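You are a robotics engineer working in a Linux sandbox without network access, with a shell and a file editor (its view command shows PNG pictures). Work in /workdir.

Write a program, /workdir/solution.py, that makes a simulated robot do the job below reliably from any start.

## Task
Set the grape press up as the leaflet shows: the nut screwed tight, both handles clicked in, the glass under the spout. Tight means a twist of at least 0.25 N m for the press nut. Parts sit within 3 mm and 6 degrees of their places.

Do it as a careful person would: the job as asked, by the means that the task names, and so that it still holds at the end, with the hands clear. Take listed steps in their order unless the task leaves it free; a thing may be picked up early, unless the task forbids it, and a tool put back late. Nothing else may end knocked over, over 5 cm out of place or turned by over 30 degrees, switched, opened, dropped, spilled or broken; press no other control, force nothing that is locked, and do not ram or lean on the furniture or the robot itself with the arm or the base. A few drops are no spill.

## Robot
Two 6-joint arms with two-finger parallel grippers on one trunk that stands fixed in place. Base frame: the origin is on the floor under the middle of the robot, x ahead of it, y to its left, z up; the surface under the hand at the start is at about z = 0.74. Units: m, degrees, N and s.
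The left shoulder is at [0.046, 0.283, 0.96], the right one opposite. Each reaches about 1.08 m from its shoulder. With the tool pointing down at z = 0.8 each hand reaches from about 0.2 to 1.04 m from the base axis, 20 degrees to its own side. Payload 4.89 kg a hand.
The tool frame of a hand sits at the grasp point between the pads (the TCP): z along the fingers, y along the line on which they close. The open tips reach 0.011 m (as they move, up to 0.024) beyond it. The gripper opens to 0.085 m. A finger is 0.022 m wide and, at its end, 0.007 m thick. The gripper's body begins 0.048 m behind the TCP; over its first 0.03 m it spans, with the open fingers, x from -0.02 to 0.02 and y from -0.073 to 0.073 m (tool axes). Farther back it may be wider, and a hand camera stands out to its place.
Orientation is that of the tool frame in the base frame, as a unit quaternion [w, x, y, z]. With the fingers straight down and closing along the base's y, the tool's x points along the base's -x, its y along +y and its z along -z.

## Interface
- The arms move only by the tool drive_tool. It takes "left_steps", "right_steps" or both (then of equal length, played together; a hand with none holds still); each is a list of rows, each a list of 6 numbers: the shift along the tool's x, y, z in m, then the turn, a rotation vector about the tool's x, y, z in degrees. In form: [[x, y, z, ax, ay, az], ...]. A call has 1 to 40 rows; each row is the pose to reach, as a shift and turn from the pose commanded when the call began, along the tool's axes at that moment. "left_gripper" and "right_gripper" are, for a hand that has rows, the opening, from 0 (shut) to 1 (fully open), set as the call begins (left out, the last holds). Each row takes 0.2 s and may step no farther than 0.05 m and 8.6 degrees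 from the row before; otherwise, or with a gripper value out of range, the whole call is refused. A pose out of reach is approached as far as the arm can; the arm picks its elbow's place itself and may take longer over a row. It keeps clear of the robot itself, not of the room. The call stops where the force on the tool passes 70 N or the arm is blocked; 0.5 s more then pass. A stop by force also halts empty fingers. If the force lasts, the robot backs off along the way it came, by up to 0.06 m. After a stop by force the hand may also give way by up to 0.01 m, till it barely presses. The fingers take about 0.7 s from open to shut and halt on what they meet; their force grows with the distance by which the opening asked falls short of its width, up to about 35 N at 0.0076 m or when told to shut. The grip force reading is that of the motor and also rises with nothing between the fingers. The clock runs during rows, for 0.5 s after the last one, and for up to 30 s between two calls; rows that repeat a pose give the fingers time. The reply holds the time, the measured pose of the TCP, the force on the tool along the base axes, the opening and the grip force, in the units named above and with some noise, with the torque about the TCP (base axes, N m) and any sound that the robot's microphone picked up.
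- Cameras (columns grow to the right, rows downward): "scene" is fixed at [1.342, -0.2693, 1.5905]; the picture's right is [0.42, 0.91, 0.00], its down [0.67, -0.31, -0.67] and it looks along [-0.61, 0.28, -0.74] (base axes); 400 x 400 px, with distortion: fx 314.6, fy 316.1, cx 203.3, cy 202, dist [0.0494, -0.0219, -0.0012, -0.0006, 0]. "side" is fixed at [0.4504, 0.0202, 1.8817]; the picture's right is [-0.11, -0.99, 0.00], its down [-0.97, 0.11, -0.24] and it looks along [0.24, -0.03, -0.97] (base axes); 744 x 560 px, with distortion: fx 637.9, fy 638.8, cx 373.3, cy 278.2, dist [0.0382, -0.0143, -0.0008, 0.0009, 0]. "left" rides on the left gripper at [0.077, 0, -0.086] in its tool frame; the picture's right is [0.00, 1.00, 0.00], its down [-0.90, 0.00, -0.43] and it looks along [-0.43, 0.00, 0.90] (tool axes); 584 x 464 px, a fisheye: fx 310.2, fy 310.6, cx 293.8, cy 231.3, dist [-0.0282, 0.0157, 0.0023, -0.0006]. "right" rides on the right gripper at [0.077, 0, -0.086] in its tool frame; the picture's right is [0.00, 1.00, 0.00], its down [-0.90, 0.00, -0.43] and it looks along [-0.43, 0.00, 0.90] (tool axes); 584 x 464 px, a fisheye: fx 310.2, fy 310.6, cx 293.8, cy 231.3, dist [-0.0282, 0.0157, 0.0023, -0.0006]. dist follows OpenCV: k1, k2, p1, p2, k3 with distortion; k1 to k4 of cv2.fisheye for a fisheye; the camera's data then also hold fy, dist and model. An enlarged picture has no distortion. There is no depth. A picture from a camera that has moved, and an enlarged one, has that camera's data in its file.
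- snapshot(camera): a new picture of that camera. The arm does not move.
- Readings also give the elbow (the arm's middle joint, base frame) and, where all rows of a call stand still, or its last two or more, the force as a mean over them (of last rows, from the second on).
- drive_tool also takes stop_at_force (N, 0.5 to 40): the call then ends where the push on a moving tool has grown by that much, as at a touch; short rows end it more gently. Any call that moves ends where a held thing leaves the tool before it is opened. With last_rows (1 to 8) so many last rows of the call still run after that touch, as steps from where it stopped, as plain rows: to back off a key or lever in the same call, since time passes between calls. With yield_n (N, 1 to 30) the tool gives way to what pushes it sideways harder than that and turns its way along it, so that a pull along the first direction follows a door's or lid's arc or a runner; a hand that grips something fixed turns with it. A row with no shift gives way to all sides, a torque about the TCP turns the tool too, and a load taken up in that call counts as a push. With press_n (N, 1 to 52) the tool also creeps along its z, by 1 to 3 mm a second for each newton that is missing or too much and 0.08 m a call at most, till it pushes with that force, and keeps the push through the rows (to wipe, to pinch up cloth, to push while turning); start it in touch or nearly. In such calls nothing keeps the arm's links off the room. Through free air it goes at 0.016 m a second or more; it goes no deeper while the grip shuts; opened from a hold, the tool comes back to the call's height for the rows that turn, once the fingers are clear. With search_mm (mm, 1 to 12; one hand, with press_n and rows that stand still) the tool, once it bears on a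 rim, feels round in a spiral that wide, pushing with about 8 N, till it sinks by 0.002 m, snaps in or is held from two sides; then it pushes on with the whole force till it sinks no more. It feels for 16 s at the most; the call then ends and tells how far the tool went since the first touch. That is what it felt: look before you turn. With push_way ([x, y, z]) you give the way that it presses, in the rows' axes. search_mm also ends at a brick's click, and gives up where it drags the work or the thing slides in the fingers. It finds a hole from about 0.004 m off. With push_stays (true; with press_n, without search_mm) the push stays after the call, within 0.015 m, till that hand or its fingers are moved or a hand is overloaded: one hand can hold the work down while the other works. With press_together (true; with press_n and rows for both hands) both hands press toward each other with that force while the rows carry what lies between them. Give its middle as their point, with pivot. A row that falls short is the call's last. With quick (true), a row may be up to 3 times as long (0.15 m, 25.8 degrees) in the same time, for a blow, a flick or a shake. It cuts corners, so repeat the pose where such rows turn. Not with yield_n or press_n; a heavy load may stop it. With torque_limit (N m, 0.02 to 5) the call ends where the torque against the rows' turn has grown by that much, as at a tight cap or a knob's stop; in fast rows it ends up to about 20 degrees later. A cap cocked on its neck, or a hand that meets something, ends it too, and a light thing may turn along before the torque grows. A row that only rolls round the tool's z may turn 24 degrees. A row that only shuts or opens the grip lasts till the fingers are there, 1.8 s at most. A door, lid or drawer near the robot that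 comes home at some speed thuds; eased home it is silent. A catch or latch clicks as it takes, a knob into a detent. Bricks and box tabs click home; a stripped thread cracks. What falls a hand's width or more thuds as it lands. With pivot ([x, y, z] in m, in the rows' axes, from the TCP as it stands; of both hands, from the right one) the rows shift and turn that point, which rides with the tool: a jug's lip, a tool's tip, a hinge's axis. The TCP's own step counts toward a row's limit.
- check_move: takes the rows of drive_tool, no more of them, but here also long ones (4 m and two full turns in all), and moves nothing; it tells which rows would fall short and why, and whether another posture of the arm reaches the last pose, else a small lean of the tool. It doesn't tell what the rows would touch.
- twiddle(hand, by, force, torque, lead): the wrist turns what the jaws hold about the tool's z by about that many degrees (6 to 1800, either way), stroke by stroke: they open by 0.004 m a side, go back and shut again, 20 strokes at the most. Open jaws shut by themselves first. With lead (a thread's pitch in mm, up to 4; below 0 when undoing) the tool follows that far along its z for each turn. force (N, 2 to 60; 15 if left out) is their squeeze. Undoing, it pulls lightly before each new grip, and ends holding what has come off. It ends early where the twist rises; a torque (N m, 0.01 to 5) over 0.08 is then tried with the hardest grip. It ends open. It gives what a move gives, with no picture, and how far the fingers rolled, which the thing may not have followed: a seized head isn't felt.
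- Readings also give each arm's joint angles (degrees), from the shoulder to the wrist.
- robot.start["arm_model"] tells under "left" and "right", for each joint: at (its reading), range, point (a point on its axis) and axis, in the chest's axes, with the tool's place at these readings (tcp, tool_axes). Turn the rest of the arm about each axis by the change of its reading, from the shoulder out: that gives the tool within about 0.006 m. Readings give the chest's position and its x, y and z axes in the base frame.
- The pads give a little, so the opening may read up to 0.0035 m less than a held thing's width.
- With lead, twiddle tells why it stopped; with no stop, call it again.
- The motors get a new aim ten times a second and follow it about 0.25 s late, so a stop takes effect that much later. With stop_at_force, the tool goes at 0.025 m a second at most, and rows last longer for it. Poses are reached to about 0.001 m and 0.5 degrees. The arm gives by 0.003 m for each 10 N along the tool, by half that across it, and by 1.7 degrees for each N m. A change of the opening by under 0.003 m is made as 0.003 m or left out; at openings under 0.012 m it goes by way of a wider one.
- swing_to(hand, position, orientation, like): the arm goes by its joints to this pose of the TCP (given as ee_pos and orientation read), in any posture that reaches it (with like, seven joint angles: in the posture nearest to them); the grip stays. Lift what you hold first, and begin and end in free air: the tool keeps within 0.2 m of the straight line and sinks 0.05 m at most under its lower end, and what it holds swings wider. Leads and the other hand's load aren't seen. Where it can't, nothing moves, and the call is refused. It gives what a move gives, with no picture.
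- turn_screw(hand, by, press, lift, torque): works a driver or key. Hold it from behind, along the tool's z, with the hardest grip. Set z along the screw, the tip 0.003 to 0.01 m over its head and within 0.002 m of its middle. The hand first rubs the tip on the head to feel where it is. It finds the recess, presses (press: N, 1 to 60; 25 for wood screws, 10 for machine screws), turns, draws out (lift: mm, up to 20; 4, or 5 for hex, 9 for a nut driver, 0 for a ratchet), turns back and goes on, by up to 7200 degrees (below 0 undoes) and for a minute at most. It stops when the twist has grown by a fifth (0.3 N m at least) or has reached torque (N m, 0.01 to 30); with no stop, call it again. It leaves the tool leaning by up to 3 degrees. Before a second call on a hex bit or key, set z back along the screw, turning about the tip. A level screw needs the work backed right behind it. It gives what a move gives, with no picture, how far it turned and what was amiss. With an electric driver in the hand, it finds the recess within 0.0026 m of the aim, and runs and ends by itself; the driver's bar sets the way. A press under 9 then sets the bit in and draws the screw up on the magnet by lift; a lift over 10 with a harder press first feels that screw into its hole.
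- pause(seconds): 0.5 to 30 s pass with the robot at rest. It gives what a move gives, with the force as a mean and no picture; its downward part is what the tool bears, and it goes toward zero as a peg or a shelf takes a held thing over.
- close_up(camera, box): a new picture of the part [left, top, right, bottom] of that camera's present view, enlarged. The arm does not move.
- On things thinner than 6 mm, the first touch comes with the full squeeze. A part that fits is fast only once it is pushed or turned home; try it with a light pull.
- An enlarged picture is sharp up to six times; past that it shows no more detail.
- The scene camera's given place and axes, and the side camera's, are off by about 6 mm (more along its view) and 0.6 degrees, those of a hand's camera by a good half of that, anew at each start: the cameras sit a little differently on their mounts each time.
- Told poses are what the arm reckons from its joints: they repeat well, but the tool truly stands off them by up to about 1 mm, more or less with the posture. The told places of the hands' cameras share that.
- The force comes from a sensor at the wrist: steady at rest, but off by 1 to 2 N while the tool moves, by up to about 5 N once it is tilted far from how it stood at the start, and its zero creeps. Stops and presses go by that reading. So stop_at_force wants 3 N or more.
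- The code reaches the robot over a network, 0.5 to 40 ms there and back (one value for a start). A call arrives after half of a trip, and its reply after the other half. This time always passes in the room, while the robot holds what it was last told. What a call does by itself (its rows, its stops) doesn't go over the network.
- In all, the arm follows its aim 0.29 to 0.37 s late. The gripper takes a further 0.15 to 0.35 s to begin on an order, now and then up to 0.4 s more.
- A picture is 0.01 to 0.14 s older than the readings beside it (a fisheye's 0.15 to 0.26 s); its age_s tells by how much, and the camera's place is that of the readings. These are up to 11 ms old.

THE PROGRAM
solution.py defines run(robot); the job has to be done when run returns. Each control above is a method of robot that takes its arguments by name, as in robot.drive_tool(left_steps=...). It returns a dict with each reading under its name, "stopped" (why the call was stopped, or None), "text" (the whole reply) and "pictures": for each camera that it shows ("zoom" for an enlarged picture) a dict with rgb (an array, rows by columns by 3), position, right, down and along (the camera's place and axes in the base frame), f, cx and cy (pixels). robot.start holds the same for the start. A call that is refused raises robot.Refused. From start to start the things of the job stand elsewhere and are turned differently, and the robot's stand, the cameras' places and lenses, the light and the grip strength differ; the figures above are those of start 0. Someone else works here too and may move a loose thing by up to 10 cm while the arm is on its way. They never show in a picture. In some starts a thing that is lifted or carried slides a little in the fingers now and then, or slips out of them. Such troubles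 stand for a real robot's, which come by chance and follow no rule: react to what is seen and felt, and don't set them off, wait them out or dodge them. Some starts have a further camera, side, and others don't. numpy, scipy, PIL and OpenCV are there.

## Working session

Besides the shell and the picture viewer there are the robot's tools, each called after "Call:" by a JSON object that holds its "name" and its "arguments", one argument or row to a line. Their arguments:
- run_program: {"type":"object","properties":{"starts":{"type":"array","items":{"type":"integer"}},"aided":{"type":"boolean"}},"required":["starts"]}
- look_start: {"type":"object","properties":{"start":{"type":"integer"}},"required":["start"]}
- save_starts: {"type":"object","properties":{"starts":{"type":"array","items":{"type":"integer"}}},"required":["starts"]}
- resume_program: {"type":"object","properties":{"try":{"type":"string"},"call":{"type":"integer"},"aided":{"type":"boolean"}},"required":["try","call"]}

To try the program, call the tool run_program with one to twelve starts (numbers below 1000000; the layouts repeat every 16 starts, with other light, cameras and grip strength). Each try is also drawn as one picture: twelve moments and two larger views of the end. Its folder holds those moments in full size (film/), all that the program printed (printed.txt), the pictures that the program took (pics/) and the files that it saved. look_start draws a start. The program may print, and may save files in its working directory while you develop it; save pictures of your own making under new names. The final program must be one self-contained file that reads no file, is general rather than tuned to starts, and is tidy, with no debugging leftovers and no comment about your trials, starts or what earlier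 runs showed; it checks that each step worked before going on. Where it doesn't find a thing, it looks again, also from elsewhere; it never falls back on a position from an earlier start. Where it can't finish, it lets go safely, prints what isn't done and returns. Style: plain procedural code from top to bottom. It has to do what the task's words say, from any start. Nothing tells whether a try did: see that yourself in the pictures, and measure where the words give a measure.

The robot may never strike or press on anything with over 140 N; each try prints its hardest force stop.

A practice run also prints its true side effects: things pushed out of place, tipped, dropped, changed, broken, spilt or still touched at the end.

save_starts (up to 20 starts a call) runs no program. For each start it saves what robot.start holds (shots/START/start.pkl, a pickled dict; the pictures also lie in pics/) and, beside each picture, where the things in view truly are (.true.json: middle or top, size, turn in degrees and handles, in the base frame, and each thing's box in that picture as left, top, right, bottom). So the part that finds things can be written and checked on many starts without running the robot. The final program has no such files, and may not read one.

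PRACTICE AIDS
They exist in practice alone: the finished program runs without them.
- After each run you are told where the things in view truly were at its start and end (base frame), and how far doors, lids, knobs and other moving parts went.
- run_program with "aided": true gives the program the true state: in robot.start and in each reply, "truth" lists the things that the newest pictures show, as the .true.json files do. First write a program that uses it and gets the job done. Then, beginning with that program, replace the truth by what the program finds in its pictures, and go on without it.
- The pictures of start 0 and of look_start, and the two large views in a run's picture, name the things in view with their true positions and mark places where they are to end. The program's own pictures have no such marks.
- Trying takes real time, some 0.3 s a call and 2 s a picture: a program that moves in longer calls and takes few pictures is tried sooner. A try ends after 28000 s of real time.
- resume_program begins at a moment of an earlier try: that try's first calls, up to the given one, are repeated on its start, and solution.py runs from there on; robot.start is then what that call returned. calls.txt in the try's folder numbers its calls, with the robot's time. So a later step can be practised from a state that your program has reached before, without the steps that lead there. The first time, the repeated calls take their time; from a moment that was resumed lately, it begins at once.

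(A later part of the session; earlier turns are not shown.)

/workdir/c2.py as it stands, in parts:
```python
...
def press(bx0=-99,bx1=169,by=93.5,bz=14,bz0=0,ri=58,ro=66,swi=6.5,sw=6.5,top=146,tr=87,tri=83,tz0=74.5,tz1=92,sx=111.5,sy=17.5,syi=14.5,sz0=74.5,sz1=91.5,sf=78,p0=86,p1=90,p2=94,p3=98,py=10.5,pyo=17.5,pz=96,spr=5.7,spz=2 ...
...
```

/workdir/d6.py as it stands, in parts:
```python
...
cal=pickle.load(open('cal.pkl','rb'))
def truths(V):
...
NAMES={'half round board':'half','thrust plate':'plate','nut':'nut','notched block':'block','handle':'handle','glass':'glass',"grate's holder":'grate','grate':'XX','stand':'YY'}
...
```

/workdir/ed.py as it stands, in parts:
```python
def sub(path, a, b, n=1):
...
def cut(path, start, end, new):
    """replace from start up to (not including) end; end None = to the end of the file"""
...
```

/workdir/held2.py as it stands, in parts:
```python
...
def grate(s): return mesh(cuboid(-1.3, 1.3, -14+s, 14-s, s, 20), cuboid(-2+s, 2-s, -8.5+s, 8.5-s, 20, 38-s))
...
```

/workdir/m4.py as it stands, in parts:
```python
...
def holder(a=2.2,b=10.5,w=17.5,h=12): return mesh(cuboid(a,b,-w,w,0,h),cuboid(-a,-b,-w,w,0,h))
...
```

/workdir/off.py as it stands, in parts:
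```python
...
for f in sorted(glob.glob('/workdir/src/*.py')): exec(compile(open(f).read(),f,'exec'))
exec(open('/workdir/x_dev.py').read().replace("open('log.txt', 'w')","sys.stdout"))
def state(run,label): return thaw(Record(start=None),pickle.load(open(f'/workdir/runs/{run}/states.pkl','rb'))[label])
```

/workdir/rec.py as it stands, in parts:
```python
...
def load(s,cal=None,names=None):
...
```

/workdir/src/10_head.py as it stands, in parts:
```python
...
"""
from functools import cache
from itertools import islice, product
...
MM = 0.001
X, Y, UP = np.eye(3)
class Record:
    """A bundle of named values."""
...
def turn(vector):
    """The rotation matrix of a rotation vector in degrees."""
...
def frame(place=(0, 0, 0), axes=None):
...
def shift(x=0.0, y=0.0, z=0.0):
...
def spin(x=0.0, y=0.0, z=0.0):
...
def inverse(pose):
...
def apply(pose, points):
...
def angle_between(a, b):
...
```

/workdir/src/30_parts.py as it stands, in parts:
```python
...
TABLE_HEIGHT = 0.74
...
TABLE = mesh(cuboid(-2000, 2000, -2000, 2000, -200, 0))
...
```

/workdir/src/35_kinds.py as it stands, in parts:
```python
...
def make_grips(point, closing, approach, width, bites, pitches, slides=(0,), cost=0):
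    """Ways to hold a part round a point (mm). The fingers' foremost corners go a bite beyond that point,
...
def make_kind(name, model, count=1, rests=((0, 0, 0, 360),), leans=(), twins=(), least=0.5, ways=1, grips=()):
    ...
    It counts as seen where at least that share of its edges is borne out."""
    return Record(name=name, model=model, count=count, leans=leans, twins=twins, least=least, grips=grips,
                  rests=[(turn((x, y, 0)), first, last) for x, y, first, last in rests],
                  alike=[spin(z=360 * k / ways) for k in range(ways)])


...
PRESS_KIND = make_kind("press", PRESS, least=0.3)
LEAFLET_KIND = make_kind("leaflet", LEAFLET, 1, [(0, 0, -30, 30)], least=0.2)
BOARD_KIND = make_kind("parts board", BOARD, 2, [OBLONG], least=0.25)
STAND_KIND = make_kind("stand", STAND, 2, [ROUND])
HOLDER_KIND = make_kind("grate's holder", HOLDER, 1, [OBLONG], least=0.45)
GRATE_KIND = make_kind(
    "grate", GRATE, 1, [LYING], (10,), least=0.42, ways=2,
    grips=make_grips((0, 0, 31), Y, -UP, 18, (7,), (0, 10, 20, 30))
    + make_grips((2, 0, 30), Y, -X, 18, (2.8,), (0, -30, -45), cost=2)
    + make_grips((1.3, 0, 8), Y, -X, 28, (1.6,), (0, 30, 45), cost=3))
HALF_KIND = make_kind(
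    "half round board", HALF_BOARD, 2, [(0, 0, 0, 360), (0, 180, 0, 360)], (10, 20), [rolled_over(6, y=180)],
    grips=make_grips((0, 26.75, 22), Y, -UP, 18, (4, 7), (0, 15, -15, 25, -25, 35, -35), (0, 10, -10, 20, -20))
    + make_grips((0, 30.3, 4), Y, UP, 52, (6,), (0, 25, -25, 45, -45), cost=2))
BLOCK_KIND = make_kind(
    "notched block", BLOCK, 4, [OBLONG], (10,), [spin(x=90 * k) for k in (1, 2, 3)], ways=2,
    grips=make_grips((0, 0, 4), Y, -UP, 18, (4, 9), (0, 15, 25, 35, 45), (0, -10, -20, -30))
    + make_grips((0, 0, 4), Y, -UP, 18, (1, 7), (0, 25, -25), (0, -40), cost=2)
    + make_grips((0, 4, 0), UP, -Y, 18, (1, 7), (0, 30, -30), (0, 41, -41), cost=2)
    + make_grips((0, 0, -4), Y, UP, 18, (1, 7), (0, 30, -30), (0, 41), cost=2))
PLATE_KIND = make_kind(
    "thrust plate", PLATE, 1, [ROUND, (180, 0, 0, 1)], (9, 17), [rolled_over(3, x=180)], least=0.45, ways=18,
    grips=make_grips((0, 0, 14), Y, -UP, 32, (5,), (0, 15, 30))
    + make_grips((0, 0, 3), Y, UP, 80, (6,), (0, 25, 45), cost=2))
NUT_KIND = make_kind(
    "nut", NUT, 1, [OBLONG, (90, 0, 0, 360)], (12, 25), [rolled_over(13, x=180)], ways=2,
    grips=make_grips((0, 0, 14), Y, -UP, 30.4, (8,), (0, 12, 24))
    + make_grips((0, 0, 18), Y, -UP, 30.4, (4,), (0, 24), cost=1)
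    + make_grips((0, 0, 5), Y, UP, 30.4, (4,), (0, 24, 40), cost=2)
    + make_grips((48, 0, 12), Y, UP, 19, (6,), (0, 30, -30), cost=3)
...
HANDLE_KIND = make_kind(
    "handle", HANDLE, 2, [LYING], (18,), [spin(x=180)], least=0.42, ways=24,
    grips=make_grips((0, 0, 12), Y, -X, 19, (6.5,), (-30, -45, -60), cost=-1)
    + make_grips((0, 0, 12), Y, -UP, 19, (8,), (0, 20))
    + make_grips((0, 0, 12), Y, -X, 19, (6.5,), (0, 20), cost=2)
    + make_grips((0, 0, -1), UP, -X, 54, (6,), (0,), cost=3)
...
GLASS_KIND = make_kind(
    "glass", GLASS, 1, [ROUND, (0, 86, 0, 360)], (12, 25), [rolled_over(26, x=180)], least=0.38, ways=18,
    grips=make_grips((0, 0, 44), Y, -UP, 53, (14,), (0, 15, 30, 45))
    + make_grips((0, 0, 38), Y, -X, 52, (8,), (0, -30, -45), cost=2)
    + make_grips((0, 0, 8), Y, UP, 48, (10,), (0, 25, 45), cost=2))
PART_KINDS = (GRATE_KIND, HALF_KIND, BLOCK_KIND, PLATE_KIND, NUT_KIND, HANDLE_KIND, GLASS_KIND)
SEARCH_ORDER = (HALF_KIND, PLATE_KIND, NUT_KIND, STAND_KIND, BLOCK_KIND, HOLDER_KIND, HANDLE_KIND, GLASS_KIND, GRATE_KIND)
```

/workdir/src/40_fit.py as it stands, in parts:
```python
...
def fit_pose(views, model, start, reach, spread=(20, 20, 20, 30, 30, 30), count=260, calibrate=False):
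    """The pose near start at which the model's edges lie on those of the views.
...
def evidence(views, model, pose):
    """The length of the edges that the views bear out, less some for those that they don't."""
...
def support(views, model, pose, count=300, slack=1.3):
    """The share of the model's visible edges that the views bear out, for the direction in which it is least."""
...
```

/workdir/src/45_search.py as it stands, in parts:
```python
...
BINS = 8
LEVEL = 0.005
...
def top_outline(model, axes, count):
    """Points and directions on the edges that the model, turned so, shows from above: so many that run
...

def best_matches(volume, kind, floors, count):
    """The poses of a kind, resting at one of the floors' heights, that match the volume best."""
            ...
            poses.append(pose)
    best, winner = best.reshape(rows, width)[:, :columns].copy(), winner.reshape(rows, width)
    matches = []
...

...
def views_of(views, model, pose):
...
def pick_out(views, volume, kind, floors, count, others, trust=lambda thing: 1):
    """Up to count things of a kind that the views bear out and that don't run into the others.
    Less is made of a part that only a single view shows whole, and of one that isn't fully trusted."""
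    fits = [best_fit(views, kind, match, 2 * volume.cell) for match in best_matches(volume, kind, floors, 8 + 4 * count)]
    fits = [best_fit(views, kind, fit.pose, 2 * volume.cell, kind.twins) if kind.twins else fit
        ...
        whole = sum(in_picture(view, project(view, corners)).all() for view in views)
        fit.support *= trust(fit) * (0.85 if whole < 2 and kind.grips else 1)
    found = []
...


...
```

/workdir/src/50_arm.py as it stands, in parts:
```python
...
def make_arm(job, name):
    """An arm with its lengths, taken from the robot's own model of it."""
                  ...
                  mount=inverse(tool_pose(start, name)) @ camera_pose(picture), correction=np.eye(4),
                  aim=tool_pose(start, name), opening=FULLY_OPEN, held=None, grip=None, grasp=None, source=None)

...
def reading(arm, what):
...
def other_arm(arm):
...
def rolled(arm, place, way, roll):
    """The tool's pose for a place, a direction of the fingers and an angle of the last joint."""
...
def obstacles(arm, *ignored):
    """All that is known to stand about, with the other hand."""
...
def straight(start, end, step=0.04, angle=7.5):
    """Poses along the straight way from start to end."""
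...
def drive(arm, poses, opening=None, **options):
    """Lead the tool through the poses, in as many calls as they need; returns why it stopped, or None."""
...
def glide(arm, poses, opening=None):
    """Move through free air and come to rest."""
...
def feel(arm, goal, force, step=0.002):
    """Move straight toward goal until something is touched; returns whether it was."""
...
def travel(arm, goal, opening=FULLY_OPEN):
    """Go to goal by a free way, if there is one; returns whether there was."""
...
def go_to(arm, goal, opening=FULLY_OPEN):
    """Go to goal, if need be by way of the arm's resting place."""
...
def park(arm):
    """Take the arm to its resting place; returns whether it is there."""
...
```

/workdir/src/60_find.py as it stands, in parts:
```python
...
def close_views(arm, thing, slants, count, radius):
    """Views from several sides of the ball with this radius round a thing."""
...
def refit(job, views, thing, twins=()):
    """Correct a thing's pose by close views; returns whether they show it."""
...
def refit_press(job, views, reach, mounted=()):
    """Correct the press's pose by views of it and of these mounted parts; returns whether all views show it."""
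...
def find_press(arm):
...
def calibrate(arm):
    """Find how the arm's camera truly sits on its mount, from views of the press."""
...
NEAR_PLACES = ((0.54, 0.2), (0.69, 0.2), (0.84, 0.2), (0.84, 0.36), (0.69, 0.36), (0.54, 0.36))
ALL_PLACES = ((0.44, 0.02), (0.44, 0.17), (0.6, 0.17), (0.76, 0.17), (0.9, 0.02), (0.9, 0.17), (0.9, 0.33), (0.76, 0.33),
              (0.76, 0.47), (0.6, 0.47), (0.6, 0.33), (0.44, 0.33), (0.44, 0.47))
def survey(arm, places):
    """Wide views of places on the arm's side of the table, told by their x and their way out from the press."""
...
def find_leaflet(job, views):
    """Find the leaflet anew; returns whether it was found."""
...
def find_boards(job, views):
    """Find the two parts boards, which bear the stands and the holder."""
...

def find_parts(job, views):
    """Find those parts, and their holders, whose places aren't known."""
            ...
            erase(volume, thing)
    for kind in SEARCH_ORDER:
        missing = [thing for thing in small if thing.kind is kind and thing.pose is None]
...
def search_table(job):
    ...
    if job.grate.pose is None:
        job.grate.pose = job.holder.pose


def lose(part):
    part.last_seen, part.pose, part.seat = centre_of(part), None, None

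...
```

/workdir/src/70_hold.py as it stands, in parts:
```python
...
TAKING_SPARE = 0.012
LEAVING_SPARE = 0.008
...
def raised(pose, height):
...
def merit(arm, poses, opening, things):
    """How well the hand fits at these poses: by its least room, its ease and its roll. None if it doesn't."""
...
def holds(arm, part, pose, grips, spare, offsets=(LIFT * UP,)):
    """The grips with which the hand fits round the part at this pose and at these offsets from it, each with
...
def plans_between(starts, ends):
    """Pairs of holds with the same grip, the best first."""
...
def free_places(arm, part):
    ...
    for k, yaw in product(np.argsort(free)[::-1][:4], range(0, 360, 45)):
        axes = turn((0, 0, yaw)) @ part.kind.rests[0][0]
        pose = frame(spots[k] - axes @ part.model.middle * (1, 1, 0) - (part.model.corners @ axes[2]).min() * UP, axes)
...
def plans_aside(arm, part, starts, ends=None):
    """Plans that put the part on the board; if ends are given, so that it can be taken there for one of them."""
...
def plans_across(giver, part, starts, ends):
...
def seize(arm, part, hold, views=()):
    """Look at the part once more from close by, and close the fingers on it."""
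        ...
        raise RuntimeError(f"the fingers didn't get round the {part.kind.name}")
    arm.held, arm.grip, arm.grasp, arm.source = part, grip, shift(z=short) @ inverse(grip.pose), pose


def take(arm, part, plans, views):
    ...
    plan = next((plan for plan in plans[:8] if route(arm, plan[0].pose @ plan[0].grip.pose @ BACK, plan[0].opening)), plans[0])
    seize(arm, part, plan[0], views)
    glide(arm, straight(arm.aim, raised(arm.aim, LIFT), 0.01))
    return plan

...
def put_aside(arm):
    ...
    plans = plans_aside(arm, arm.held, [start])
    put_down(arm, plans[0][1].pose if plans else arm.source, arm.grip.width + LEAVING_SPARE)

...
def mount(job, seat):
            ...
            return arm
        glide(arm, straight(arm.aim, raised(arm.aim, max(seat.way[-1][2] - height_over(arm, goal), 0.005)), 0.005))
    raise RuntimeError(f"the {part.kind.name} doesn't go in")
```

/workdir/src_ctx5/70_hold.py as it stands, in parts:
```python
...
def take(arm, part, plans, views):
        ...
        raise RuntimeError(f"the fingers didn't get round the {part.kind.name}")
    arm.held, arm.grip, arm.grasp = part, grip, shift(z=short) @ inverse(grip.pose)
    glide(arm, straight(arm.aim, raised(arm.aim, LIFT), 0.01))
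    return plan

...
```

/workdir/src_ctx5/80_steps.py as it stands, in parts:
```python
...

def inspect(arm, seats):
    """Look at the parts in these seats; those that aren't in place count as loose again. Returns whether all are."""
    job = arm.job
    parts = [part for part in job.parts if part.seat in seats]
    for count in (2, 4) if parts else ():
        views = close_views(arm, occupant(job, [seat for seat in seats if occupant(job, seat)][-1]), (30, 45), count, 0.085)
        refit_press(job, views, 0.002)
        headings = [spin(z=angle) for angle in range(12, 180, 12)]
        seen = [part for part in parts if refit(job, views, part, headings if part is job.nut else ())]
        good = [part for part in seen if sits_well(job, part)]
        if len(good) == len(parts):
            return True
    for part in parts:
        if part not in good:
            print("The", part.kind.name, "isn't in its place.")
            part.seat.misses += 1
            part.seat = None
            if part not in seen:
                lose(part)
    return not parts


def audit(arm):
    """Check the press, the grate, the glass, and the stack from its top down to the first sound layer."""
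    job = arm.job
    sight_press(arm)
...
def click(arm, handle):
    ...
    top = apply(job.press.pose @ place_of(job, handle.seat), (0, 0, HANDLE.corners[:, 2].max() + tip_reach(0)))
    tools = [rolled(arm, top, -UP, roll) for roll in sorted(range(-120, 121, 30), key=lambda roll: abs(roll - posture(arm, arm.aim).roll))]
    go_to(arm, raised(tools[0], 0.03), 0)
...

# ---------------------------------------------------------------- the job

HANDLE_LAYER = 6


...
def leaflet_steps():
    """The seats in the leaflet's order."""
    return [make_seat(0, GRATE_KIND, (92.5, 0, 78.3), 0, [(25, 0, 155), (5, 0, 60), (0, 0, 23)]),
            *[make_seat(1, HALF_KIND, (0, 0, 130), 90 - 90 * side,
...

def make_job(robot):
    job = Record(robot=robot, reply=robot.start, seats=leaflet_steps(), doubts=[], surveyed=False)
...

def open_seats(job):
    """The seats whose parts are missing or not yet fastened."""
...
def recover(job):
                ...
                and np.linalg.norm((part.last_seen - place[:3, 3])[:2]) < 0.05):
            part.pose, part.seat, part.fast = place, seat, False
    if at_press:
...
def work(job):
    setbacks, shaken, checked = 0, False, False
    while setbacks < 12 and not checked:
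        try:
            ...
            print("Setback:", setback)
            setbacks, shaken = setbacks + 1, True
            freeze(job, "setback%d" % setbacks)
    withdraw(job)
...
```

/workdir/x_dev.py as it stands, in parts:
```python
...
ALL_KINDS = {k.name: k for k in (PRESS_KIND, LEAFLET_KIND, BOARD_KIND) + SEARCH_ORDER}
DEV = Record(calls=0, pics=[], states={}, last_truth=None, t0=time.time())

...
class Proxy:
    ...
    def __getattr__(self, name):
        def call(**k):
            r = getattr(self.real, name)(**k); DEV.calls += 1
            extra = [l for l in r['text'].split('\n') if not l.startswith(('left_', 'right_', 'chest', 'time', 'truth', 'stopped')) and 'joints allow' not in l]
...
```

```bash
cd /workdir && export OMP_NUM_THREADS=1 && python - <<'E'
from ed import *
f='src/70_hold.py'
sub(f,'''    arm.held, arm.grip, arm.grasp, arm.source = part, grip, shift(z=short) @ inverse(grip.pose), pose
''','''    arm.held, arm.grip, arm.grasp = part, grip, shift(z=short) @ inverse(grip.pose)
    part.tried.remove(grip)
''')
sub(f,'''    seize(arm, part, plan[0], views)
    glide''','''    seize(arm, part, plan[0], views)
    part.source = part.pose
    glide''')
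sub(f,'if plans else arm.source,','if plans else arm.held.source,')
sub(f,'''0.005)), 0.005))
    raise RuntimeError(f"the {part.kind.name} doesn't go in")''','''0.005)), 0.005))
    part.tried.append(hold.grip)
    raise RuntimeError(f"the {part.kind.name} doesn't go in")''')
sub('src/50_arm.py',', source=None)',')')
f='src/80_steps.py'
cut(f,'def inspect','def audit','''def inspect(arm, seats):
    """Look at the parts in these seats; those that aren't in place count as loose again. Returns whether all are."""
    job = arm.job
    parts = [occupant(job, seat) for seat in seats if occupant(job, seat)]
    for count in (2, 4) if parts else ():
        views = close_views(arm, parts[-1], (30, 45), count, 0.085)
        refit_press(job, views, 0.002)
        headings = [spin(z=angle) for angle in range(12, 180, 12)]
        seen = [part for part in parts if refit(job, views, part, headings if part is job.nut else part.kind.twins)]
        good = [part for part in seen if sits_well(job, part)]
        if len(good) == len(parts):
            break
    for part in parts:
        covered = part.proven and part not in seen and 0 < part.seat.layer < PLATE_LAYER
        part.proven = part in good
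        if not (part.proven or covered):
            print("The", part.kind.name, "isn't in its place.")
            part.seat.misses += 1
            part.seat = None
            if part not in seen:
                lose(part)
    return all(part.seat for part in parts)


''')
sub(f,'HANDLE_LAYER = 6\n','PLATE_LAYER = 4\nHANDLE_LAYER = 6\n')
cut(f,'''    tools = [rolled(arm, top''','''# ---------------------------------------------------------------- the job''','''    tools, things = [rolled(arm, top, -UP, roll) for roll in range(-120, 121, 20)], obstacles(arm, handle)
    tool = max(tools, key=lambda tool: merit(arm, [tool, raised(tool, 0.03)], 0, things) or -np.inf)
    go_to(arm, raised(tool, 0.03), 0)
    if not feel(arm, raised(tool, -0.004), 4, 0.002):
        raise RuntimeError("the handle isn't to be felt")
    print("top", ((arm.aim - tool)[:3, 3] * 1000).round(1))
    for force in (20, 27, 34):
        drive(arm, [arm.aim] * 6, press_n=force)
        print("push", force, ((arm.aim - tool)[:3, 3] * 1000).round(1), reading(arm, "wrist_force"))
        if snapped := "snap" in job.reply["text"]:
            break
    sunk = (arm.aim - tool)[2, 3] < 0.5 * MM
    glide(arm, straight(arm.aim, raised(tool, 0.04), 0.01))
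    if not (inspect(arm, layer(job, HANDLE_LAYER)) and (snapped or sunk)):
        raise RuntimeError("the handle hasn't clicked in")


''')
sub(f,'(5, 0, 60), (0, 0, 23)]),','(5, 0, 60), (0, 0, 23)], 6),')
cut(f,'def make_job','def open_seats','''def make_thing(kind):
    """A thing whose place isn't known yet. A part has a seat once it is mounted, is proven once it has been
    seen there, and is fast once it is screwed down or clicked in."""
    return Record(kind=kind, model=kind.model, pose=None, last_seen=None, source=None, tried=[],
                  seat=None, proven=False, fast=False)


def make_job(robot):
    job = Record(robot=robot, reply=robot.start, seats=leaflet_steps(), doubts=[], surveyed=False)
    job.press, job.leaflet, *job.boards = map(make_thing, (PRESS_KIND, LEAFLET_KIND, BOARD_KIND, BOARD_KIND))
    job.fixtures = [make_thing(kind) for kind in (HOLDER_KIND, STAND_KIND, STAND_KIND)]
    job.parts = [make_thing(kind) for kind in PART_KINDS for _ in range(kind.count)]
    table = Record(kind=None, model=TABLE, pose=shift(z=TABLE_HEIGHT))
    job.things = [table, job.press, job.leaflet, *job.boards, *job.fixtures, *job.parts]
    job.grate, job.nut, job.holder = (next(thing for thing in job.things if thing.kind is kind)
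                                      for kind in (GRATE_KIND, NUT_KIND, HOLDER_KIND))
    job.arms = [make_arm(job, name) for name in ("left", "right")]
    return job


def get_bearings(job):
    """Calibrate the cameras and find everything on the table."""
    for arm in job.arms:
        arm.correction = np.eye(4)
        park(arm)
    find_press(job.arms[0])
    surveys = {arm: [] for arm in job.arms}
    for places in (NEAR_PLACES, ALL_PLACES):
        for arm in job.arms:
            surveys[arm] += survey(arm, places)
            park(arm)
        views = sum(surveys.values(), [])
        if find_leaflet(job, views):
            break
    for arm in job.arms:
        calibrate(arm)
        park(arm)
        for view in surveys[arm]:
            view.camera = view.camera @ arm.correction
    find_leaflet(job, views)
    find_parts(job, views)
    find_boards(job, views)
    job.grate.pose, job.surveyed = job.holder.pose, True


''')
sub(f,'''    setbacks, shaken, checked = 0, False, False
    while setbacks < 12 and not checked:''','''    setbacks, shaken, checked = Counter(), False, False
    while max(setbacks.values(), default=0) < 8 and not checked:''')
sub(f,'''            setbacks, shaken = setbacks + 1, True
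            freeze(job, "setback%d" % setbacks)''','''            setbacks[len(open_seats(job))] += 1
            shaken = True
            freeze(job, "setback%d" % setbacks.total())''')
sub(f,'part.pose, part.seat, part.fast = place, seat, False','part.pose, part.seat, part.proven, part.fast = place, seat, False, False')
sub('src/10_head.py','from functools','from collections import Counter\nfrom functools')
sub('x_dev.py',"r = getattr(self.real, name)(**k); DEV.calls += 1","""if DEV.calls > DEV.cap: raise ValueError('call cap')
            r = getattr(self.real, name)(**k); DEV.calls += 1""")
sub('x_dev.py',"DEV = Record(calls=0,","DEV = Record(cap=1000, calls=0,")
E
python build.py x_dev.py x_s1.py && python chk.py; sed -n 1,200p d6.py; cat rec.py
```

```text
unused: ['ALL_KINDS', 'run']
"""all candidates of every kind on the recorded surveys"""
from rec import *
import scipy.linalg
cal=pickle.load(open('cal.pkl','rb'))
def truths(V):
    T={}
    for v in V:
        for t in v.truth: T[t['name'],tuple(t['centre'])]=t
    return list(T.values())
def measures(views, model, pose, count=300, slack=1.3):
    M,D,n=[],[],0
    for view in views:
        points, directions = edge_points(view, model, pose, count)
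        if len(points) > 5:
            _, _, offsets, strength = edge_search(view, pose, points, directions, 5)
            M.append((strength * np.exp(-0.5 * (offsets / slack) ** 2)).max(1));D.append(directions);n+=1
    if not n: return 0,0,0,0
    M,D=np.concatenate(M),np.concatenate(D)
    acr=np.eye(3)-D[:,:,None]*D[:,None]
    w=scipy.linalg.eigh((M[:,None,None]*acr).sum(0),acr.sum(0)+3*np.eye(3),eigvals_only=True)[0]
    return M.mean(),w,len(M),n
NAMES={'half round board':'half','thrust plate':'plate','nut':'nut','notched block':'block','handle':'handle','glass':'glass',"grate's holder":'grate','grate':'XX','stand':'YY'}
if __name__=='__main__':
  for s in map(int,sys.argv[1:]):
    t0=time.time();V=load(s,cal,names=['survey']);T=truths(V);print('==',s,end=' ')
    job=Record(press=Record(kind=PRESS_KIND,model=PRESS,pose=cal[s,'left'][1]));job.things=[job.press]
    for k in (LEAFLET_KIND,BOARD_KIND): find_large(job,V,k)
    print([round(t.support,2) for t in job.things[1:]],end='')
    volume = edge_volume(V, *search_box(V), 0.002, busy_patterns(job), 0.16)
    for kind in SEARCH_ORDER[:-1]:
        floors = [TABLE_HEIGHT + BOARD_HEIGHT] + [TABLE_HEIGHT] * bool(kind.grips)
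        fits=[best_fit(V,kind,m,0.004) for m in best_matches(volume,kind,floors,8+4*kind.count)]
        tt=[t for t in T if NAMES[kind.name] in t['name']];out=[];hit={}
        for rank,f in enumerate(fits):
            c=centre_of(f);d=[np.linalg.norm((c-t['centre'])[:2]) for t in tt];m=measures(views_of(V,f.model,f.pose),f.model,f.pose)
            good=d and min(d)<0.004
            near=d and min(d)<0.03
            low=(apply(f.pose,f.model.corners)[:,2].min()-0.74)*1000
            txt='#%d %.2f/%.2f n%d v%d z%.0f'%(rank,*m,low)
            if good or kind is STAND_KIND and m[0]>0.5:
                k=int(np.argmin(d)) if d else rank
                if k not in hit or hit[k][0]<m[0]: hit[k]=(m[0],txt+(' tilt %.0f/%d'%(angle_between(f.pose[:3,2],UP),tt[k]['tilt']) if d and abs(angle_between(f.pose[:3,2],UP)-tt[k]['tilt'])>8 else ''),f)
            elif not near and not any(overlap(f,o) for o in job.things): out.append((m[1],txt+' @%d,%d'%tuple(c[:2]*1000)))
        for h in hit.values(): erase(volume,h[2]);job.things.append(h[2])
        print(' ',kind.name[-5:],' '.join(h[1].split()[0]+'=%.2f'%h[2].support+(h[1][h[1].index(' tilt'):] if 'tilt' in h[1] else '') for h in hit.values()),'MISS %s'%[t['centre'] for k,t in enumerate(tt) if k not in hit] if len(hit)<len(tt) else '','GHOST '+max(out)[1] if out and max(out)[0]>0.4 else '',end=';')
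    print('%.0f s'%(time.time()-t0),flush=True)
from dev import *
np.set_printoptions(suppress=True,linewidth=200)
def load(s,cal=None,names=None):
    P=pickle.load(open(glob.glob(f'/workdir/runs/0[01][09]_start{s}/pics.pkl')[0],'rb'));V=[]
    for p in P:
        if names and p['name'] not in names: continue
        v=make_view(p);v.name=p['name'];v.hand=p['hand'];v.truth=p['truth'];v.mount=p['mount']
        v.tool=frame(p['tool'][:3,3],v.camera[:3,:3]@v.mount[:3,:3].T);v.camera=v.tool@v.mount
        if cal: v.camera=v.camera@cal[s,v.hand][0]
        v.screens=apply(v.tool,gripper(85).screens);V.append(v)
    return V
def true_press(v):
    t=[t for t in v.truth if t['name']=='grape press'][0]
    return frame([*t['centre'][:2],0.74],turn((0,0,t['yaw'])))@shift(-0.035)
K=[1e3,1e3,1e3,57.3,57.3,57.3]
```

```bash
cd /workdir && export OMP_NUM_THREADS=1 && cat > d10.py <<'E'
"""first survey on the recorded layouts"""
from d6 import *
import dev
show=lambda p:''
dev.show=show
def quiet(*a,**k): pass
for s in map(int,sys.argv[1:]):
    t0=time.time();V=load(s,cal,names=['survey']);T=truths(V)
    G=find_parts.__globals__;G['print']=quiet;G['show']=show;G['make_arm']=lambda j,n:Record(held=None)
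    job=make_job(Record(start=None));job.press.pose=cal[s,'left'][1]
    find_leaflet(job,V);find_parts(job,V);find_boards(job,V)
    out=[]
    for t in job.parts[1:]+job.boards+job.fixtures+[job.leaflet]:
        if t.pose is None: out.append('MISSING '+t.kind.name);continue
        key={**NAMES,'parts board':'parts board','leaflet':'XX'}[t.kind.name]
        tt=[u for u in T if key in u['name']]
        if not tt: continue
        u=min(tt,key=lambda u:np.linalg.norm((centre_of(t)-u['centre'])[:2]));d=np.linalg.norm((centre_of(t)-u['centre'])[:2])*1000
        tilt=angle_between(t.pose[:3,2],UP)
        if d>5 or abs(tilt-u['tilt'])>12: out.append('%s off %.0f tilt %.0f/%d'%(t.kind.name,d,tilt,u['tilt']))
    sys.stdout.write('%d %s %.0fs\n'%(s,out,time.time()-t0));sys.stdout.flush()
E
python d10.py 0 1 2 3 4 5 6 7 > o1.txt 2>&1 & python d10.py 8 9 10 11 12 13 14 15 > o2.txt 2>&1; wait; cat o1.txt o2.txt
```

```text
0 ['notched block off 434 tilt 109/0'] 27s
1 [] 26s
2 [] 26s
3 [] 26s
4 [] 26s
5 ['notched block off 247 tilt 26/0'] 25s
6 ['notched block off 450 tilt 108/0'] 25s
7 [] 27s
8 ['notched block off 2 tilt 88/0', 'MISSING nut'] 26s
9 [] 27s
10 [] 25s
11 ['half round board off 5 tilt 0/0', 'notched block off 262 tilt 13/0', 'nut off 5 tilt 1/0', 'glass off 5 tilt 0/0', "grate's holder off 6 tilt 0/0"] 27s
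12 ['notched block off 429 tilt 18/0'] 26s
13 ['MISSING notched block'] 26s
14 [] 25s
15 [] 25s
```

```bash
cd /workdir && export OMP_NUM_THREADS=1 && python - <<'E'
from ed import *
sub('src/80_steps.py','''    find_parts(job, views)
    find_boards(job, views)
''','''    find_parts(job, views, SEARCH_ORDER[:5])
    find_boards(job, views)
    find_parts(job, views)
''')
sub('src/60_find.py','def find_parts(job, views):','def find_parts(job, views, kinds=SEARCH_ORDER):')
sub('src/60_find.py','for kind in SEARCH_ORDER:','for kind in kinds:')
sub('src/35_kinds.py','STAND_KIND, BLOCK_KIND, HOLDER_KIND, HANDLE_KIND','STAND_KIND, HOLDER_KIND, BLOCK_KIND, HANDLE_KIND')
sub('d10.py','find_parts(job,V);find_boards(job,V)','find_parts(job,V,SEARCH_ORDER[:5]);find_boards(job,V);find_parts(job,V)')
E
python d10.py 0 1 2 3 4 5 6 7 > o1.txt 2>&1 & python d10.py 8 9 10 11 12 13 14 15 > o2.txt 2>&1; wait; cat o1.txt o2.txt
```

```text
0 ['notched block off 434 tilt 109/0'] 33s
1 [] 33s
2 [] 35s
3 [] 30s
4 [] 31s
5 ['notched block off 247 tilt 26/0'] 29s
6 ['notched block off 450 tilt 108/0'] 30s
7 [] 32s
8 ['notched block off 2 tilt 88/0', 'MISSING nut'] 37s
9 [] 37s
10 [] 36s
11 ['half round board off 5 tilt 0/0', 'notched block off 262 tilt 13/0', 'nut off 5 tilt 1/0', 'glass off 5 tilt 0/0', "grate's holder off 6 tilt 0/0"] 30s
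12 ['notched block off 429 tilt 18/0'] 29s
13 ['MISSING notched block'] 27s
14 [] 32s
15 [] 32s
```

```bash
cd /workdir && export OMP_NUM_THREADS=1 && cat > d11.py <<'E'
from d6 import *
for s in map(int,sys.argv[1:]):
    V=load(s,cal,names=['survey']);T=truths(V)
    G=find_parts.__globals__;G['make_arm']=lambda j,n:Record(held=None)
    G['print']=lambda *a: sys.stdout.write(' '.join(map(str,a))+'\n') if 'notched block' in a or 'nut' in a else None
    job=make_job(Record(start=None));job.press.pose=cal[s,'left'][1]
    find_leaflet(job,V);find_parts(job,V,SEARCH_ORDER[:5]);find_boards(job,V);find_parts(job,V)
    for t in T:
        if 'block' in t['name'] or 'nut' in t['name']:
            k=BLOCK_KIND if 'block' in t['name'] else NUT_KIND
            p=frame(t['centre'],turn((0,0,t['yaw'])))@shift(*-k.model.middle);vs=views_of(V,k.model,p)
            r=[]
            for tw in [np.eye(4),*k.twins]:
                q=fit_pose(vs,k.model,p@tw,0.004,(5,5,5,10,10,10));r.append('%.2f/%.0f'%(support(vs,k.model,q),evidence(vs,k.model,q)))
            sys.stdout.write('%d true %s %s tilt %s views %d %s\n'%(s,k.name[:3],t['centre'],t['tilt'],len(vs),r))
E
python d11.py 0 5 6 > o1.txt 2>&1 & python d11.py 8 12 13 > o2.txt 2>&1; wait; cat o1.txt o2.txt
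```

```text
found nut [ 857.5 -390.6  752.3] yaw 7.25 tilt 0.56 0.63
found notched block [822.9 384.9 761.5] yaw -179.98 tilt 4.33 0.75
found notched block [818.3 331.8 761.6] yaw 7.60 tilt 7.51 0.74
found notched block [ 761.2 -249.3  761.2] yaw 66.13 tilt 0.73 0.71
found notched block [425.2 559.9 750.4] yaw -1.01 tilt 108.73 0.68
0 true not [0.823, 0.386, 0.761] tilt 0 views 4 ['0.75/306', '0.45/250', '0.31/268', '0.49/288']
0 true not [0.761, -0.249, 0.761] tilt 0 views 6 ['0.71/453', '0.42/293', '0.28/313', '0.54/347']
0 true not [0.819, 0.333, 0.761] tilt 0 views 4 ['0.70/361', '0.50/237', '0.33/242', '0.59/277']
0 true not [0.908, -0.163, 0.761] tilt 0 views 4 ['0.78/224', '0.50/166', '0.36/138', '0.61/161']
0 true nut [0.857, -0.39, 0.764] tilt 0 views 4 ['0.64/397', '0.59/352']
found nut [ 848.3 -284.7  751. ] yaw 173.33 tilt 0.27 0.71
found notched block [ 737.2 -254.3  759.3] yaw 89.59 tilt 1.47 0.81
found notched block [866.9 178.9 761.7] yaw 71.99 tilt 0.57 0.69
found notched block [860.7 340.3 762. ] yaw 91.04 tilt 0.74 0.66
found notched block [ 907.  -544.2  765.1] yaw 86.49 tilt 25.73 0.51
5 true not [0.86, 0.341, 0.761] tilt 0 views 4 ['0.64/280', '0.53/212', '0.27/180', '0.39/197']
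5 true not [0.773, -0.337, 0.761] tilt 0 views 6 ['0.50/338', '0.42/231', '0.24/243', '0.42/243']
5 true not [0.867, 0.18, 0.761] tilt 0 views 4 ['0.69/343', '0.41/233', '0.30/228', '0.56/268']
5 true not [0.737, -0.253, 0.761] tilt 0 views 6 ['0.82/535', '0.61/386', '0.31/371', '0.50/408']
5 true nut [0.848, -0.283, 0.764] tilt 0 views 4 ['0.70/515', '0.63/442']
found nut [ 894.3 -244.2  745.9] yaw 112.01 tilt 24.77 0.6
found notched block [ 854.2 -109.3  760.7] yaw 130.56 tilt 4.81 0.79
found notched block [410.5 664.5 757.1] yaw 1.36 tilt 107.66 0.77
found notched block [815.6 469.6 760.1] yaw 145.23 tilt 3.46 0.75
found notched block [ 706.2 -180.2  760.5] yaw 74.90 tilt 0.45 0.72
6 true not [0.816, 0.47, 0.761] tilt 0 views 4 ['0.75/366', '0.50/214', '0.31/231', '0.60/284']
6 true not [0.707, -0.18, 0.761] tilt 0 views 6 ['0.72/581', '0.46/404', '0.30/390', '0.55/466']
6 true not [0.885, 0.295, 0.749] tilt 90 views 4 ['0.59/200', '0.47/140', '0.51/201', '0.67/286']
6 true not [0.854, -0.109, 0.761] tilt 0 views 4 ['0.79/334', '0.45/209', '0.34/181', '0.66/262']
6 true nut [0.9, -0.243, 0.758] tilt 24 views 4 ['0.60/310', '0.56/271']
found notched block [ 753.5 -153.9  761.2] yaw 67.70 tilt 1.09 0.74
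found notched block [842.7 224.6 760.5] yaw 177.32 tilt 1.12 0.71
found notched block [ 696.4 -173.8  761.1] yaw 94.66 tilt 7.94 0.71
found notched block [760.1 275.3 761. ] yaw 89.83 tilt 88.12 0.54
8 true not [0.842, 0.227, 0.761] tilt 0 views 4 ['0.71/295', '0.57/245', '0.33/225', '0.52/213']
8 true not [0.695, -0.174, 0.761] tilt 0 views 6 ['0.72/559', '0.57/459', '0.28/390', '0.45/429']
8 true not [0.76, 0.277, 0.761] tilt 0 views 6 ['0.63/391', '0.54/389', '0.26/330', '0.38/352']
8 true not [0.754, -0.154, 0.761] tilt 0 views 6 ['0.72/449', '0.56/354', '0.33/338', '0.48/343']
8 true nut [0.888, -0.236, 0.758] tilt 27 views 4 ['0.65/425', '0.58/361']
found nut [ 751.7 -505.9  747.9] yaw 3.93 tilt 31.75 0.63
found notched block [ 729.5 -349.9  761.5] yaw 44.05 tilt 1.71 0.76
found notched block [769.9 165.7 759.9] yaw 97.86 tilt 2.80 0.74
found notched block [410.6 456.1 756.7] yaw 179.21 tilt 17.77 0.7
found notched block [ 830.  -332.5  762.2] yaw 38.90 tilt 3.96 0.69
12 true not [0.681, 0.123, 0.761] tilt 0 views 6 ['0.69/636', '0.47/445', '0.28/431', '0.50/457']
12 true not [0.73, -0.349, 0.761] tilt 0 views 6 ['0.76/565', '0.51/405', '0.32/361', '0.55/393']
12 true not [0.77, 0.167, 0.761] tilt 0 views 6 ['0.70/433', '0.48/309', '0.30/270', '0.55/281']
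12 true not [0.83, -0.332, 0.761] tilt 0 views 4 ['0.70/311', '0.49/218', '0.30/236', '0.50/250']
12 true nut [0.752, -0.512, 0.758] tilt 32 views 6 ['0.63/574', '0.54/460']
found nut [ 750.6 -237.   751.6] yaw 3.15 tilt 1.22 0.7
found notched block [ 708.7 -138.4  761.7] yaw 158.09 tilt 4.29 0.72
found notched block [669.4 342.4 760.8] yaw 161.97 tilt 0.33 0.72
found notched block [794.1 302.5 749. ] yaw 96.95 tilt 87.50 0.71
13 true not [0.668, 0.343, 0.761] tilt 0 views 6 ['0.71/673', '0.51/509', '0.31/510', '0.54/509']
13 true not [0.77, -0.047, 0.76] tilt 14 views 6 ['0.50/237', '0.35/165', '0.23/175', '0.38/184']
13 true not [0.792, 0.302, 0.749] tilt 90 views 6 ['0.69/289', '0.70/329', '0.45/279', '0.53/217']
13 true not [0.708, -0.138, 0.761] tilt 0 views 6 ['0.73/603', '0.46/410', '0.30/417', '0.53/431']
13 true nut [0.75, -0.237, 0.764] tilt 0 views 6 ['0.70/756', '0.63/645']
```

```bash
cd /workdir && export OMP_NUM_THREADS=1 && python - <<'E'
from ed import *
f='src/45_search.py'
cut(f,'def best_matches','    best, winner = best.reshape','''def best_matches(volume, kind, rest, floors, count):
    """The poses of a kind, lying in this rest at one of the floors' heights or leaning, that match the volume best."""
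    levels, _, rows, columns = volume.marks.shape
    border = int(2 * kind.model.radius / volume.cell) + 2
    marks = np.pad(volume.marks, ((0, 0), (0, 0), (border, border + 1), (border, 0))).reshape(levels, BINS, -1)
    width = columns + border
    best, winner, poses = np.zeros(rows * width, np.uint16), np.zeros(rows * width, np.uint16), []
    lying, yaws = turn((*rest[:2], 0)), np.arange(*rest[2:], np.degrees(1.7 * volume.cell / kind.model.radius))
    leans = [(np.eye(3), floor) for floor in floors]
    leans += [(turn((0, 0, way)) @ turn((lean, 0, 0)) @ turn((0, 0, -way)), min(floors))
              for lean in kind.leans for way in range(0, 360, 45)]
    points, directions = top_outline(kind.model, lying, 32)
    for yaw, (lean, floor) in product(yaws, leans):
        axes = turn((0, 0, yaw)) @ lean @ lying
        pose = frame(-axes @ kind.model.middle * (1, 1, 0) + (floor - (kind.model.corners @ axes[2]).min()) * UP, axes)
        at, way = apply(pose, points), directions @ axes.T
        offsets = (np.round(at[:, :2] / volume.cell).astype(int) + border) @ (width, 1)
        heights = np.round((at[:, 2] - volume.low[2]) / LEVEL).astype(int)
        bins = np.round(np.arctan2(way[:, 1], way[:, 0]) * BINS / np.pi).astype(int) % BINS
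        sums = np.zeros((2, rows * width), np.uint16)
        for k in np.flatnonzero((heights >= 0) & (heights < levels)):
            sums[k // 32] += marks[heights[k], bins[k], offsets[k]:offsets[k] + rows * width]
        score = sums[0] + np.minimum(*sums)
        winner[score > best] = len(poses)
        np.maximum(best, score, out=best)
        poses.append(pose)
''')
sub(f,'''for match in best_matches(volume, kind, floors, 8 + 4 * count)]''','''for rest in kind.rests
            for match in best_matches(volume, kind, rest, floors, 8 + 4 * count)]''')
sub(f,'(0.85 if whole < 2 and kind.grips else 1)','((0.6, 0.85, 1)[min(whole, 2)] if kind.grips else 1)')
sub(f,"Less is made of a part that only a single view shows whole","Less is made of a part that no two views show whole")
sub('src/35_kinds.py','''    return Record(name=name, model=model, count=count, leans=leans, twins=twins, least=least, grips=grips,
                  rests=[(turn((x, y, 0)), first, last) for x, y, first, last in rests],
''','''    return Record(name=name, model=model, count=count, rests=rests, leans=leans, twins=twins, least=least, grips=grips,
''')
sub('src/70_hold.py','@ part.kind.rests[0][0]','@ turn((*part.kind.rests[0][:2], 0))')
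E
python d10.py 0 1 2 3 4 5 6 7 > o1.txt 2>&1 & python d10.py 8 9 10 11 12 13 14 15 > o2.txt 2>&1; wait; cat o1.txt o2.txt
```

```text
0 [] 49s
1 [] 44s
2 [] 43s
3 [] 43s
4 [] 45s
5 ['notched block off 247 tilt 26/0'] 40s
6 [] 41s
7 [] 45s
8 ['notched block off 2 tilt 88/0'] 50s
9 [] 46s
10 [] 43s
11 ['half round board off 5 tilt 0/0', 'notched block off 262 tilt 13/0', 'nut off 5 tilt 1/0', 'glass off 5 tilt 0/0', "grate's holder off 6 tilt 0/0"] 45s
12 [] 38s
13 ['MISSING notched block'] 42s
14 [] 40s
15 [] 43s
```

```bash
cd /workdir && export OMP_NUM_THREADS=1 && python - <<'E'
from ed import *
sub('src/35_kinds.py','for k in (1, 2, 3)], ways=2,','for k in (1, 2, 3)], least=0.45, ways=2,')
sub('src/80_steps.py','''    job.grate.pose, job.surveyed = job.holder.pose, True
''','''    job.grate.pose = job.holder.pose
    if any(part.pose is None for part in job.parts):
        search_table(job)
    job.surveyed = True
''')
E
cat > t3.py <<'E'
from off import *
def old(run,label):
    job=state(run,label)
    if not hasattr(job,'boards'):
        job.boards=[t for t in job.things if t.kind is BOARD_KIND];job.leaflet=[t for t in job.things if t.kind is LEAFLET_KIND][0]
        for b in job.boards: b.pose[2,3]=0.74
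        for p in job.parts: p.tried=[];p.proven=True
    return job
def plan(job,part,seat,near):
    for a in job.arms: a.aim=rolled(a, np.array([0.45, 0.52 * a.side, TABLE_HEIGHT + 0.33]), -UP, 0);a.opening=0.085
    t0=time.time();offsets = seat.way @ job.press.pose[:3, :3].T;starts={};ends={}
    for arm in (near, other_arm(near)):
        ends[arm] = holds(arm, part, job.press.pose @ seat.pose if seat.kind is not HANDLE_KIND else job.press.pose@place_of(job,seat), part.kind.grips, LEAVING_SPARE, offsets)
        starts[arm] = holds(arm, part, part.pose, part.kind.grips, TAKING_SPARE)
        if plans := plans_between(starts[arm], ends[arm]): return 'direct %s %d merit %.1f %.1f  %.1fs'%(arm.name,len(plans),plans[0][0].merit,plans[0][1].merit,time.time()-t0)
    for arm in starts:
        if plans := ends[arm] and plans_aside(arm, part, starts[arm], ends[arm]): return 'aside %s %d cost %.1f %.1fs'%(arm.name,len(plans),plans[0][0].grip.cost,time.time()-t0)
        if plans := plans_across(arm, part, starts[arm], ends[other_arm(arm)]):
            s,e,pose,h=plans[0];g=pose@s.grip.pose;w=h.pose@h.grip.pose
            return 'across %s %d costs %.1f %.1f at %s ways %s %s %.1fs'%(arm.name,len(plans),s.grip.cost,e.grip.cost,pose[:3,3].round(2),g[:3,2].round(2),w[:3,2].round(2),time.time()-t0)
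    return 'NONE %s %.1fs'%([(len(starts[a]),len(ends[a])) for a in starts],time.time()-t0)
if __name__=='__main__':
    job=old('019_start19','setback1');part=[p for p in job.parts if p.kind is HANDLE_KIND and not p.seat][0]
    print(plan(job,part,open_seats(job)[0],job.arms[0]))
    job=old('019_start22','setback3')
    for part in [p for p in job.parts if p.kind is BLOCK_KIND and not p.seat]:
        if part.pose[2,2]>0.9: part.pose=part.pose@spin(x=90)
        print(plan(job,part,open_seats(job)[0],job.arms[0]))
    rng=np.random.default_rng(1)
    for run in sys.argv[1:]:
      for kind,label,rests in ((GRATE_KIND,'bearings',[(0,90)]),(HALF_KIND,'open11',[(0,180)]),(BLOCK_KIND,'open9',[(90,0),(180,0)]),(PLATE_KIND,'open5',[(180,0)]),(NUT_KIND,'open4',[(180,0),(90,0)]),(GLASS_KIND,'open1',[(0,86),(180,0)])):
        for r in rests:
          for k in range(2):
            job=old(run,label);part=[p for p in job.parts if p.kind is kind and not p.seat][0];seat=open_seats(job)[0]
            axes=turn((0,0,rng.uniform(0,360)))@turn((*r,0));c=centre_of(part)
            if kind is GRATE_KIND: c=c+(0.0,0.04,0)
            part.pose=frame((*(c-axes@kind.model.middle)[:2],0.752-(kind.model.corners@axes[2]).min()),axes)
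            print(run[4:],kind.name,r,plan(job,part,seat,job.arms[0 if c[1]>job.press.pose[1,3] else 1]))
E
python t3.py 019_start16
```

```text
aside left 8 cost 3.0 6.6s
across left 9 costs 4.6 2.5 at [0.55 0.42 0.94] ways [-0.61 -0.36 -0.71] [ 0.61  0.35 -0.71] 3.6s
NONE [(0, 50), (0, 22)] 3.0s
start16 grate (0, 90) direct right 1 merit -7.8 -7.1  0.4s
start16 grate (0, 90) aside right 7 cost 3.0 1.3s
start16 half round board (0, 180) across right 9 costs 2.0 1.9 at [0.52 0.27 0.93] ways [ 0.68  0.72 -0.12] [-0.6  -0.79 -0.12] 2.5s
start16 half round board (0, 180) across right 9 costs 2.0 1.9 at [0.52 0.27 0.93] ways [ 0.68  0.72 -0.12] [-0.6  -0.79 -0.12] 2.4s
start16 notched block (90, 0) across left 9 costs 4.6 2.5 at [0.55 0.27 0.94] ways [-0.52 -0.52 -0.68] [ 0.71  0.19 -0.68] 4.2s
start16 notched block (90, 0) across left 9 costs 4.6 2.5 at [0.55 0.27 0.94] ways [-0.52 -0.52 -0.68] [ 0.71  0.19 -0.68] 4.0s
start16 notched block (180, 0) across left 9 costs 4.6 2.5 at [ 0.55 -0.29  0.94] ways [ 0.64 -0.77  0.  ] [-0.64  0.77  0.  ] 4.1s
start16 notched block (180, 0) across left 9 costs 4.6 2.5 at [ 0.55 -0.29  0.94] ways [ 0.64 -0.77  0.  ] [-0.64  0.77  0.  ] 4.0s
start16 thrust plate (180, 0) across left 9 costs 2.0 0.0 at [0.56 0.27 0.94] ways [-0.64 -0.77  0.  ] [0.64 0.77 0.  ] 2.9s
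start16 thrust plate (180, 0) across left 9 costs 2.0 0.0 at [0.56 0.27 0.94] ways [-0.64 -0.77  0.  ] [0.64 0.77 0.  ] 2.8s
start16 nut (180, 0) across right 9 costs 3.0 0.0 at [0.54 0.26 0.94] ways [0.64 0.77 0.  ] [-0.64 -0.77  0.  ] 1.1s
start16 nut (180, 0) across right 9 costs 3.0 0.0 at [0.54 0.26 0.94] ways [0.64 0.77 0.  ] [-0.64 -0.77  0.  ] 1.0s
start16 nut (90, 0) across right 9 costs 3.0 0.0 at [0.54 0.26 0.93] ways [ 0.61  0.35 -0.71] [-0.61 -0.35 -0.71] 0.9s
start16 nut (90, 0) across right 9 costs 3.0 0.0 at [0.54 0.26 0.93] ways [ 0.61  0.35 -0.71] [-0.61 -0.35 -0.71] 0.9s
start16 glass (0, 86) direct right 28 merit -1.5 -0.7  2.8s
start16 glass (0, 86) direct right 25 merit -1.0 -1.1  2.7s
start16 glass (180, 0) across right 9 costs 2.0 0.0 at [0.53 0.25 0.94] ways [0.64 0.77 0.  ] [-0.64 -0.77  0.  ] 5.8s
start16 glass (180, 0) across right 9 costs 2.0 0.0 at [0.53 0.25 0.94] ways [0.64 0.77 0.  ] [-0.64 -0.77  0.  ] 6.0s
```

```bash
cd /workdir && export OMP_NUM_THREADS=1 && python - <<'E'
from ed import *
cut('src/35_kinds.py','    + make_grips((0, 0, 4), Y, -UP, 18, (1, 7)','PLATE_KIND =','''    + make_grips((0, 0, 9), Y, -UP, 18, (4.5, 12), (0, 25, -25), (0, -40), cost=2)
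    + make_grips((0, 9, 0), UP, -Y, 18, (4.5, 12), (0, 30, -30), (0, 41, -41), cost=2)
    + make_grips((0, 0, -9), Y, UP, 18, (4.5, 12), (0, 30, -30), (0, 41), cost=2))
''')
E
python t3.py; cat > x_s4.py <<'E'
# stress test: the harness lets parts fall on purpose, to practise the recovery
DROPS = {}
plain_bring = bring
def bring(arm, seat, goal):
    job, part = arm.job, arm.held
    number = job.seats.index(seat)
    seed = int(abs(job.robot.start['left_ee_pos'][0]) * 1e4 + abs(job.robot.start['right_ee_pos'][1]) * 1e4) * 100 + number
    chance = np.random.default_rng(seed)
    if number in DROPS or not WANTED(number, chance):
        return plain_bring(arm, seat, goal)
    DROPS[number] = 1
    side = np.sign((part.source - job.press.pose)[1, 3])
    for _ in range(200):
        way = turn((0, 0, chance.uniform(0, 360))) @ turn((chance.uniform(*TILT), 0, 0)) @ -UP
        place = np.array([chance.uniform(0.6, 0.78), job.press.pose[1, 3] + side * chance.uniform(0.2, 0.32), TABLE_HEIGHT + chance.uniform(0.12, 0.2)])
        if travel(arm, rolled(arm, place, way, chance.uniform(-100, 100))):
            break
    print('HARNESS drops', part.kind.name, show(part.pose))
    arm.held = None
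    drive(arm, [arm.aim] * 6, 0.085)
    lose(part)
    raise RuntimeError('harness drop')
TILT = (30, 85)
WANTED = lambda number, chance: chance.random() < 0.45
DEV.cap = 1100
E
python build.py x_dev.py x_s1.py x_s4.py && python chk.py
```

```text
aside left 8 cost 3.0 7.2s
across left 9 costs 4.6 2.5 at [0.55 0.42 0.94] ways [-0.61 -0.36 -0.71] [ 0.61  0.35 -0.71] 3.9s
NONE [(0, 46), (0, 20)] 3.2s
unused: ['ALL_KINDS', 'run']
```

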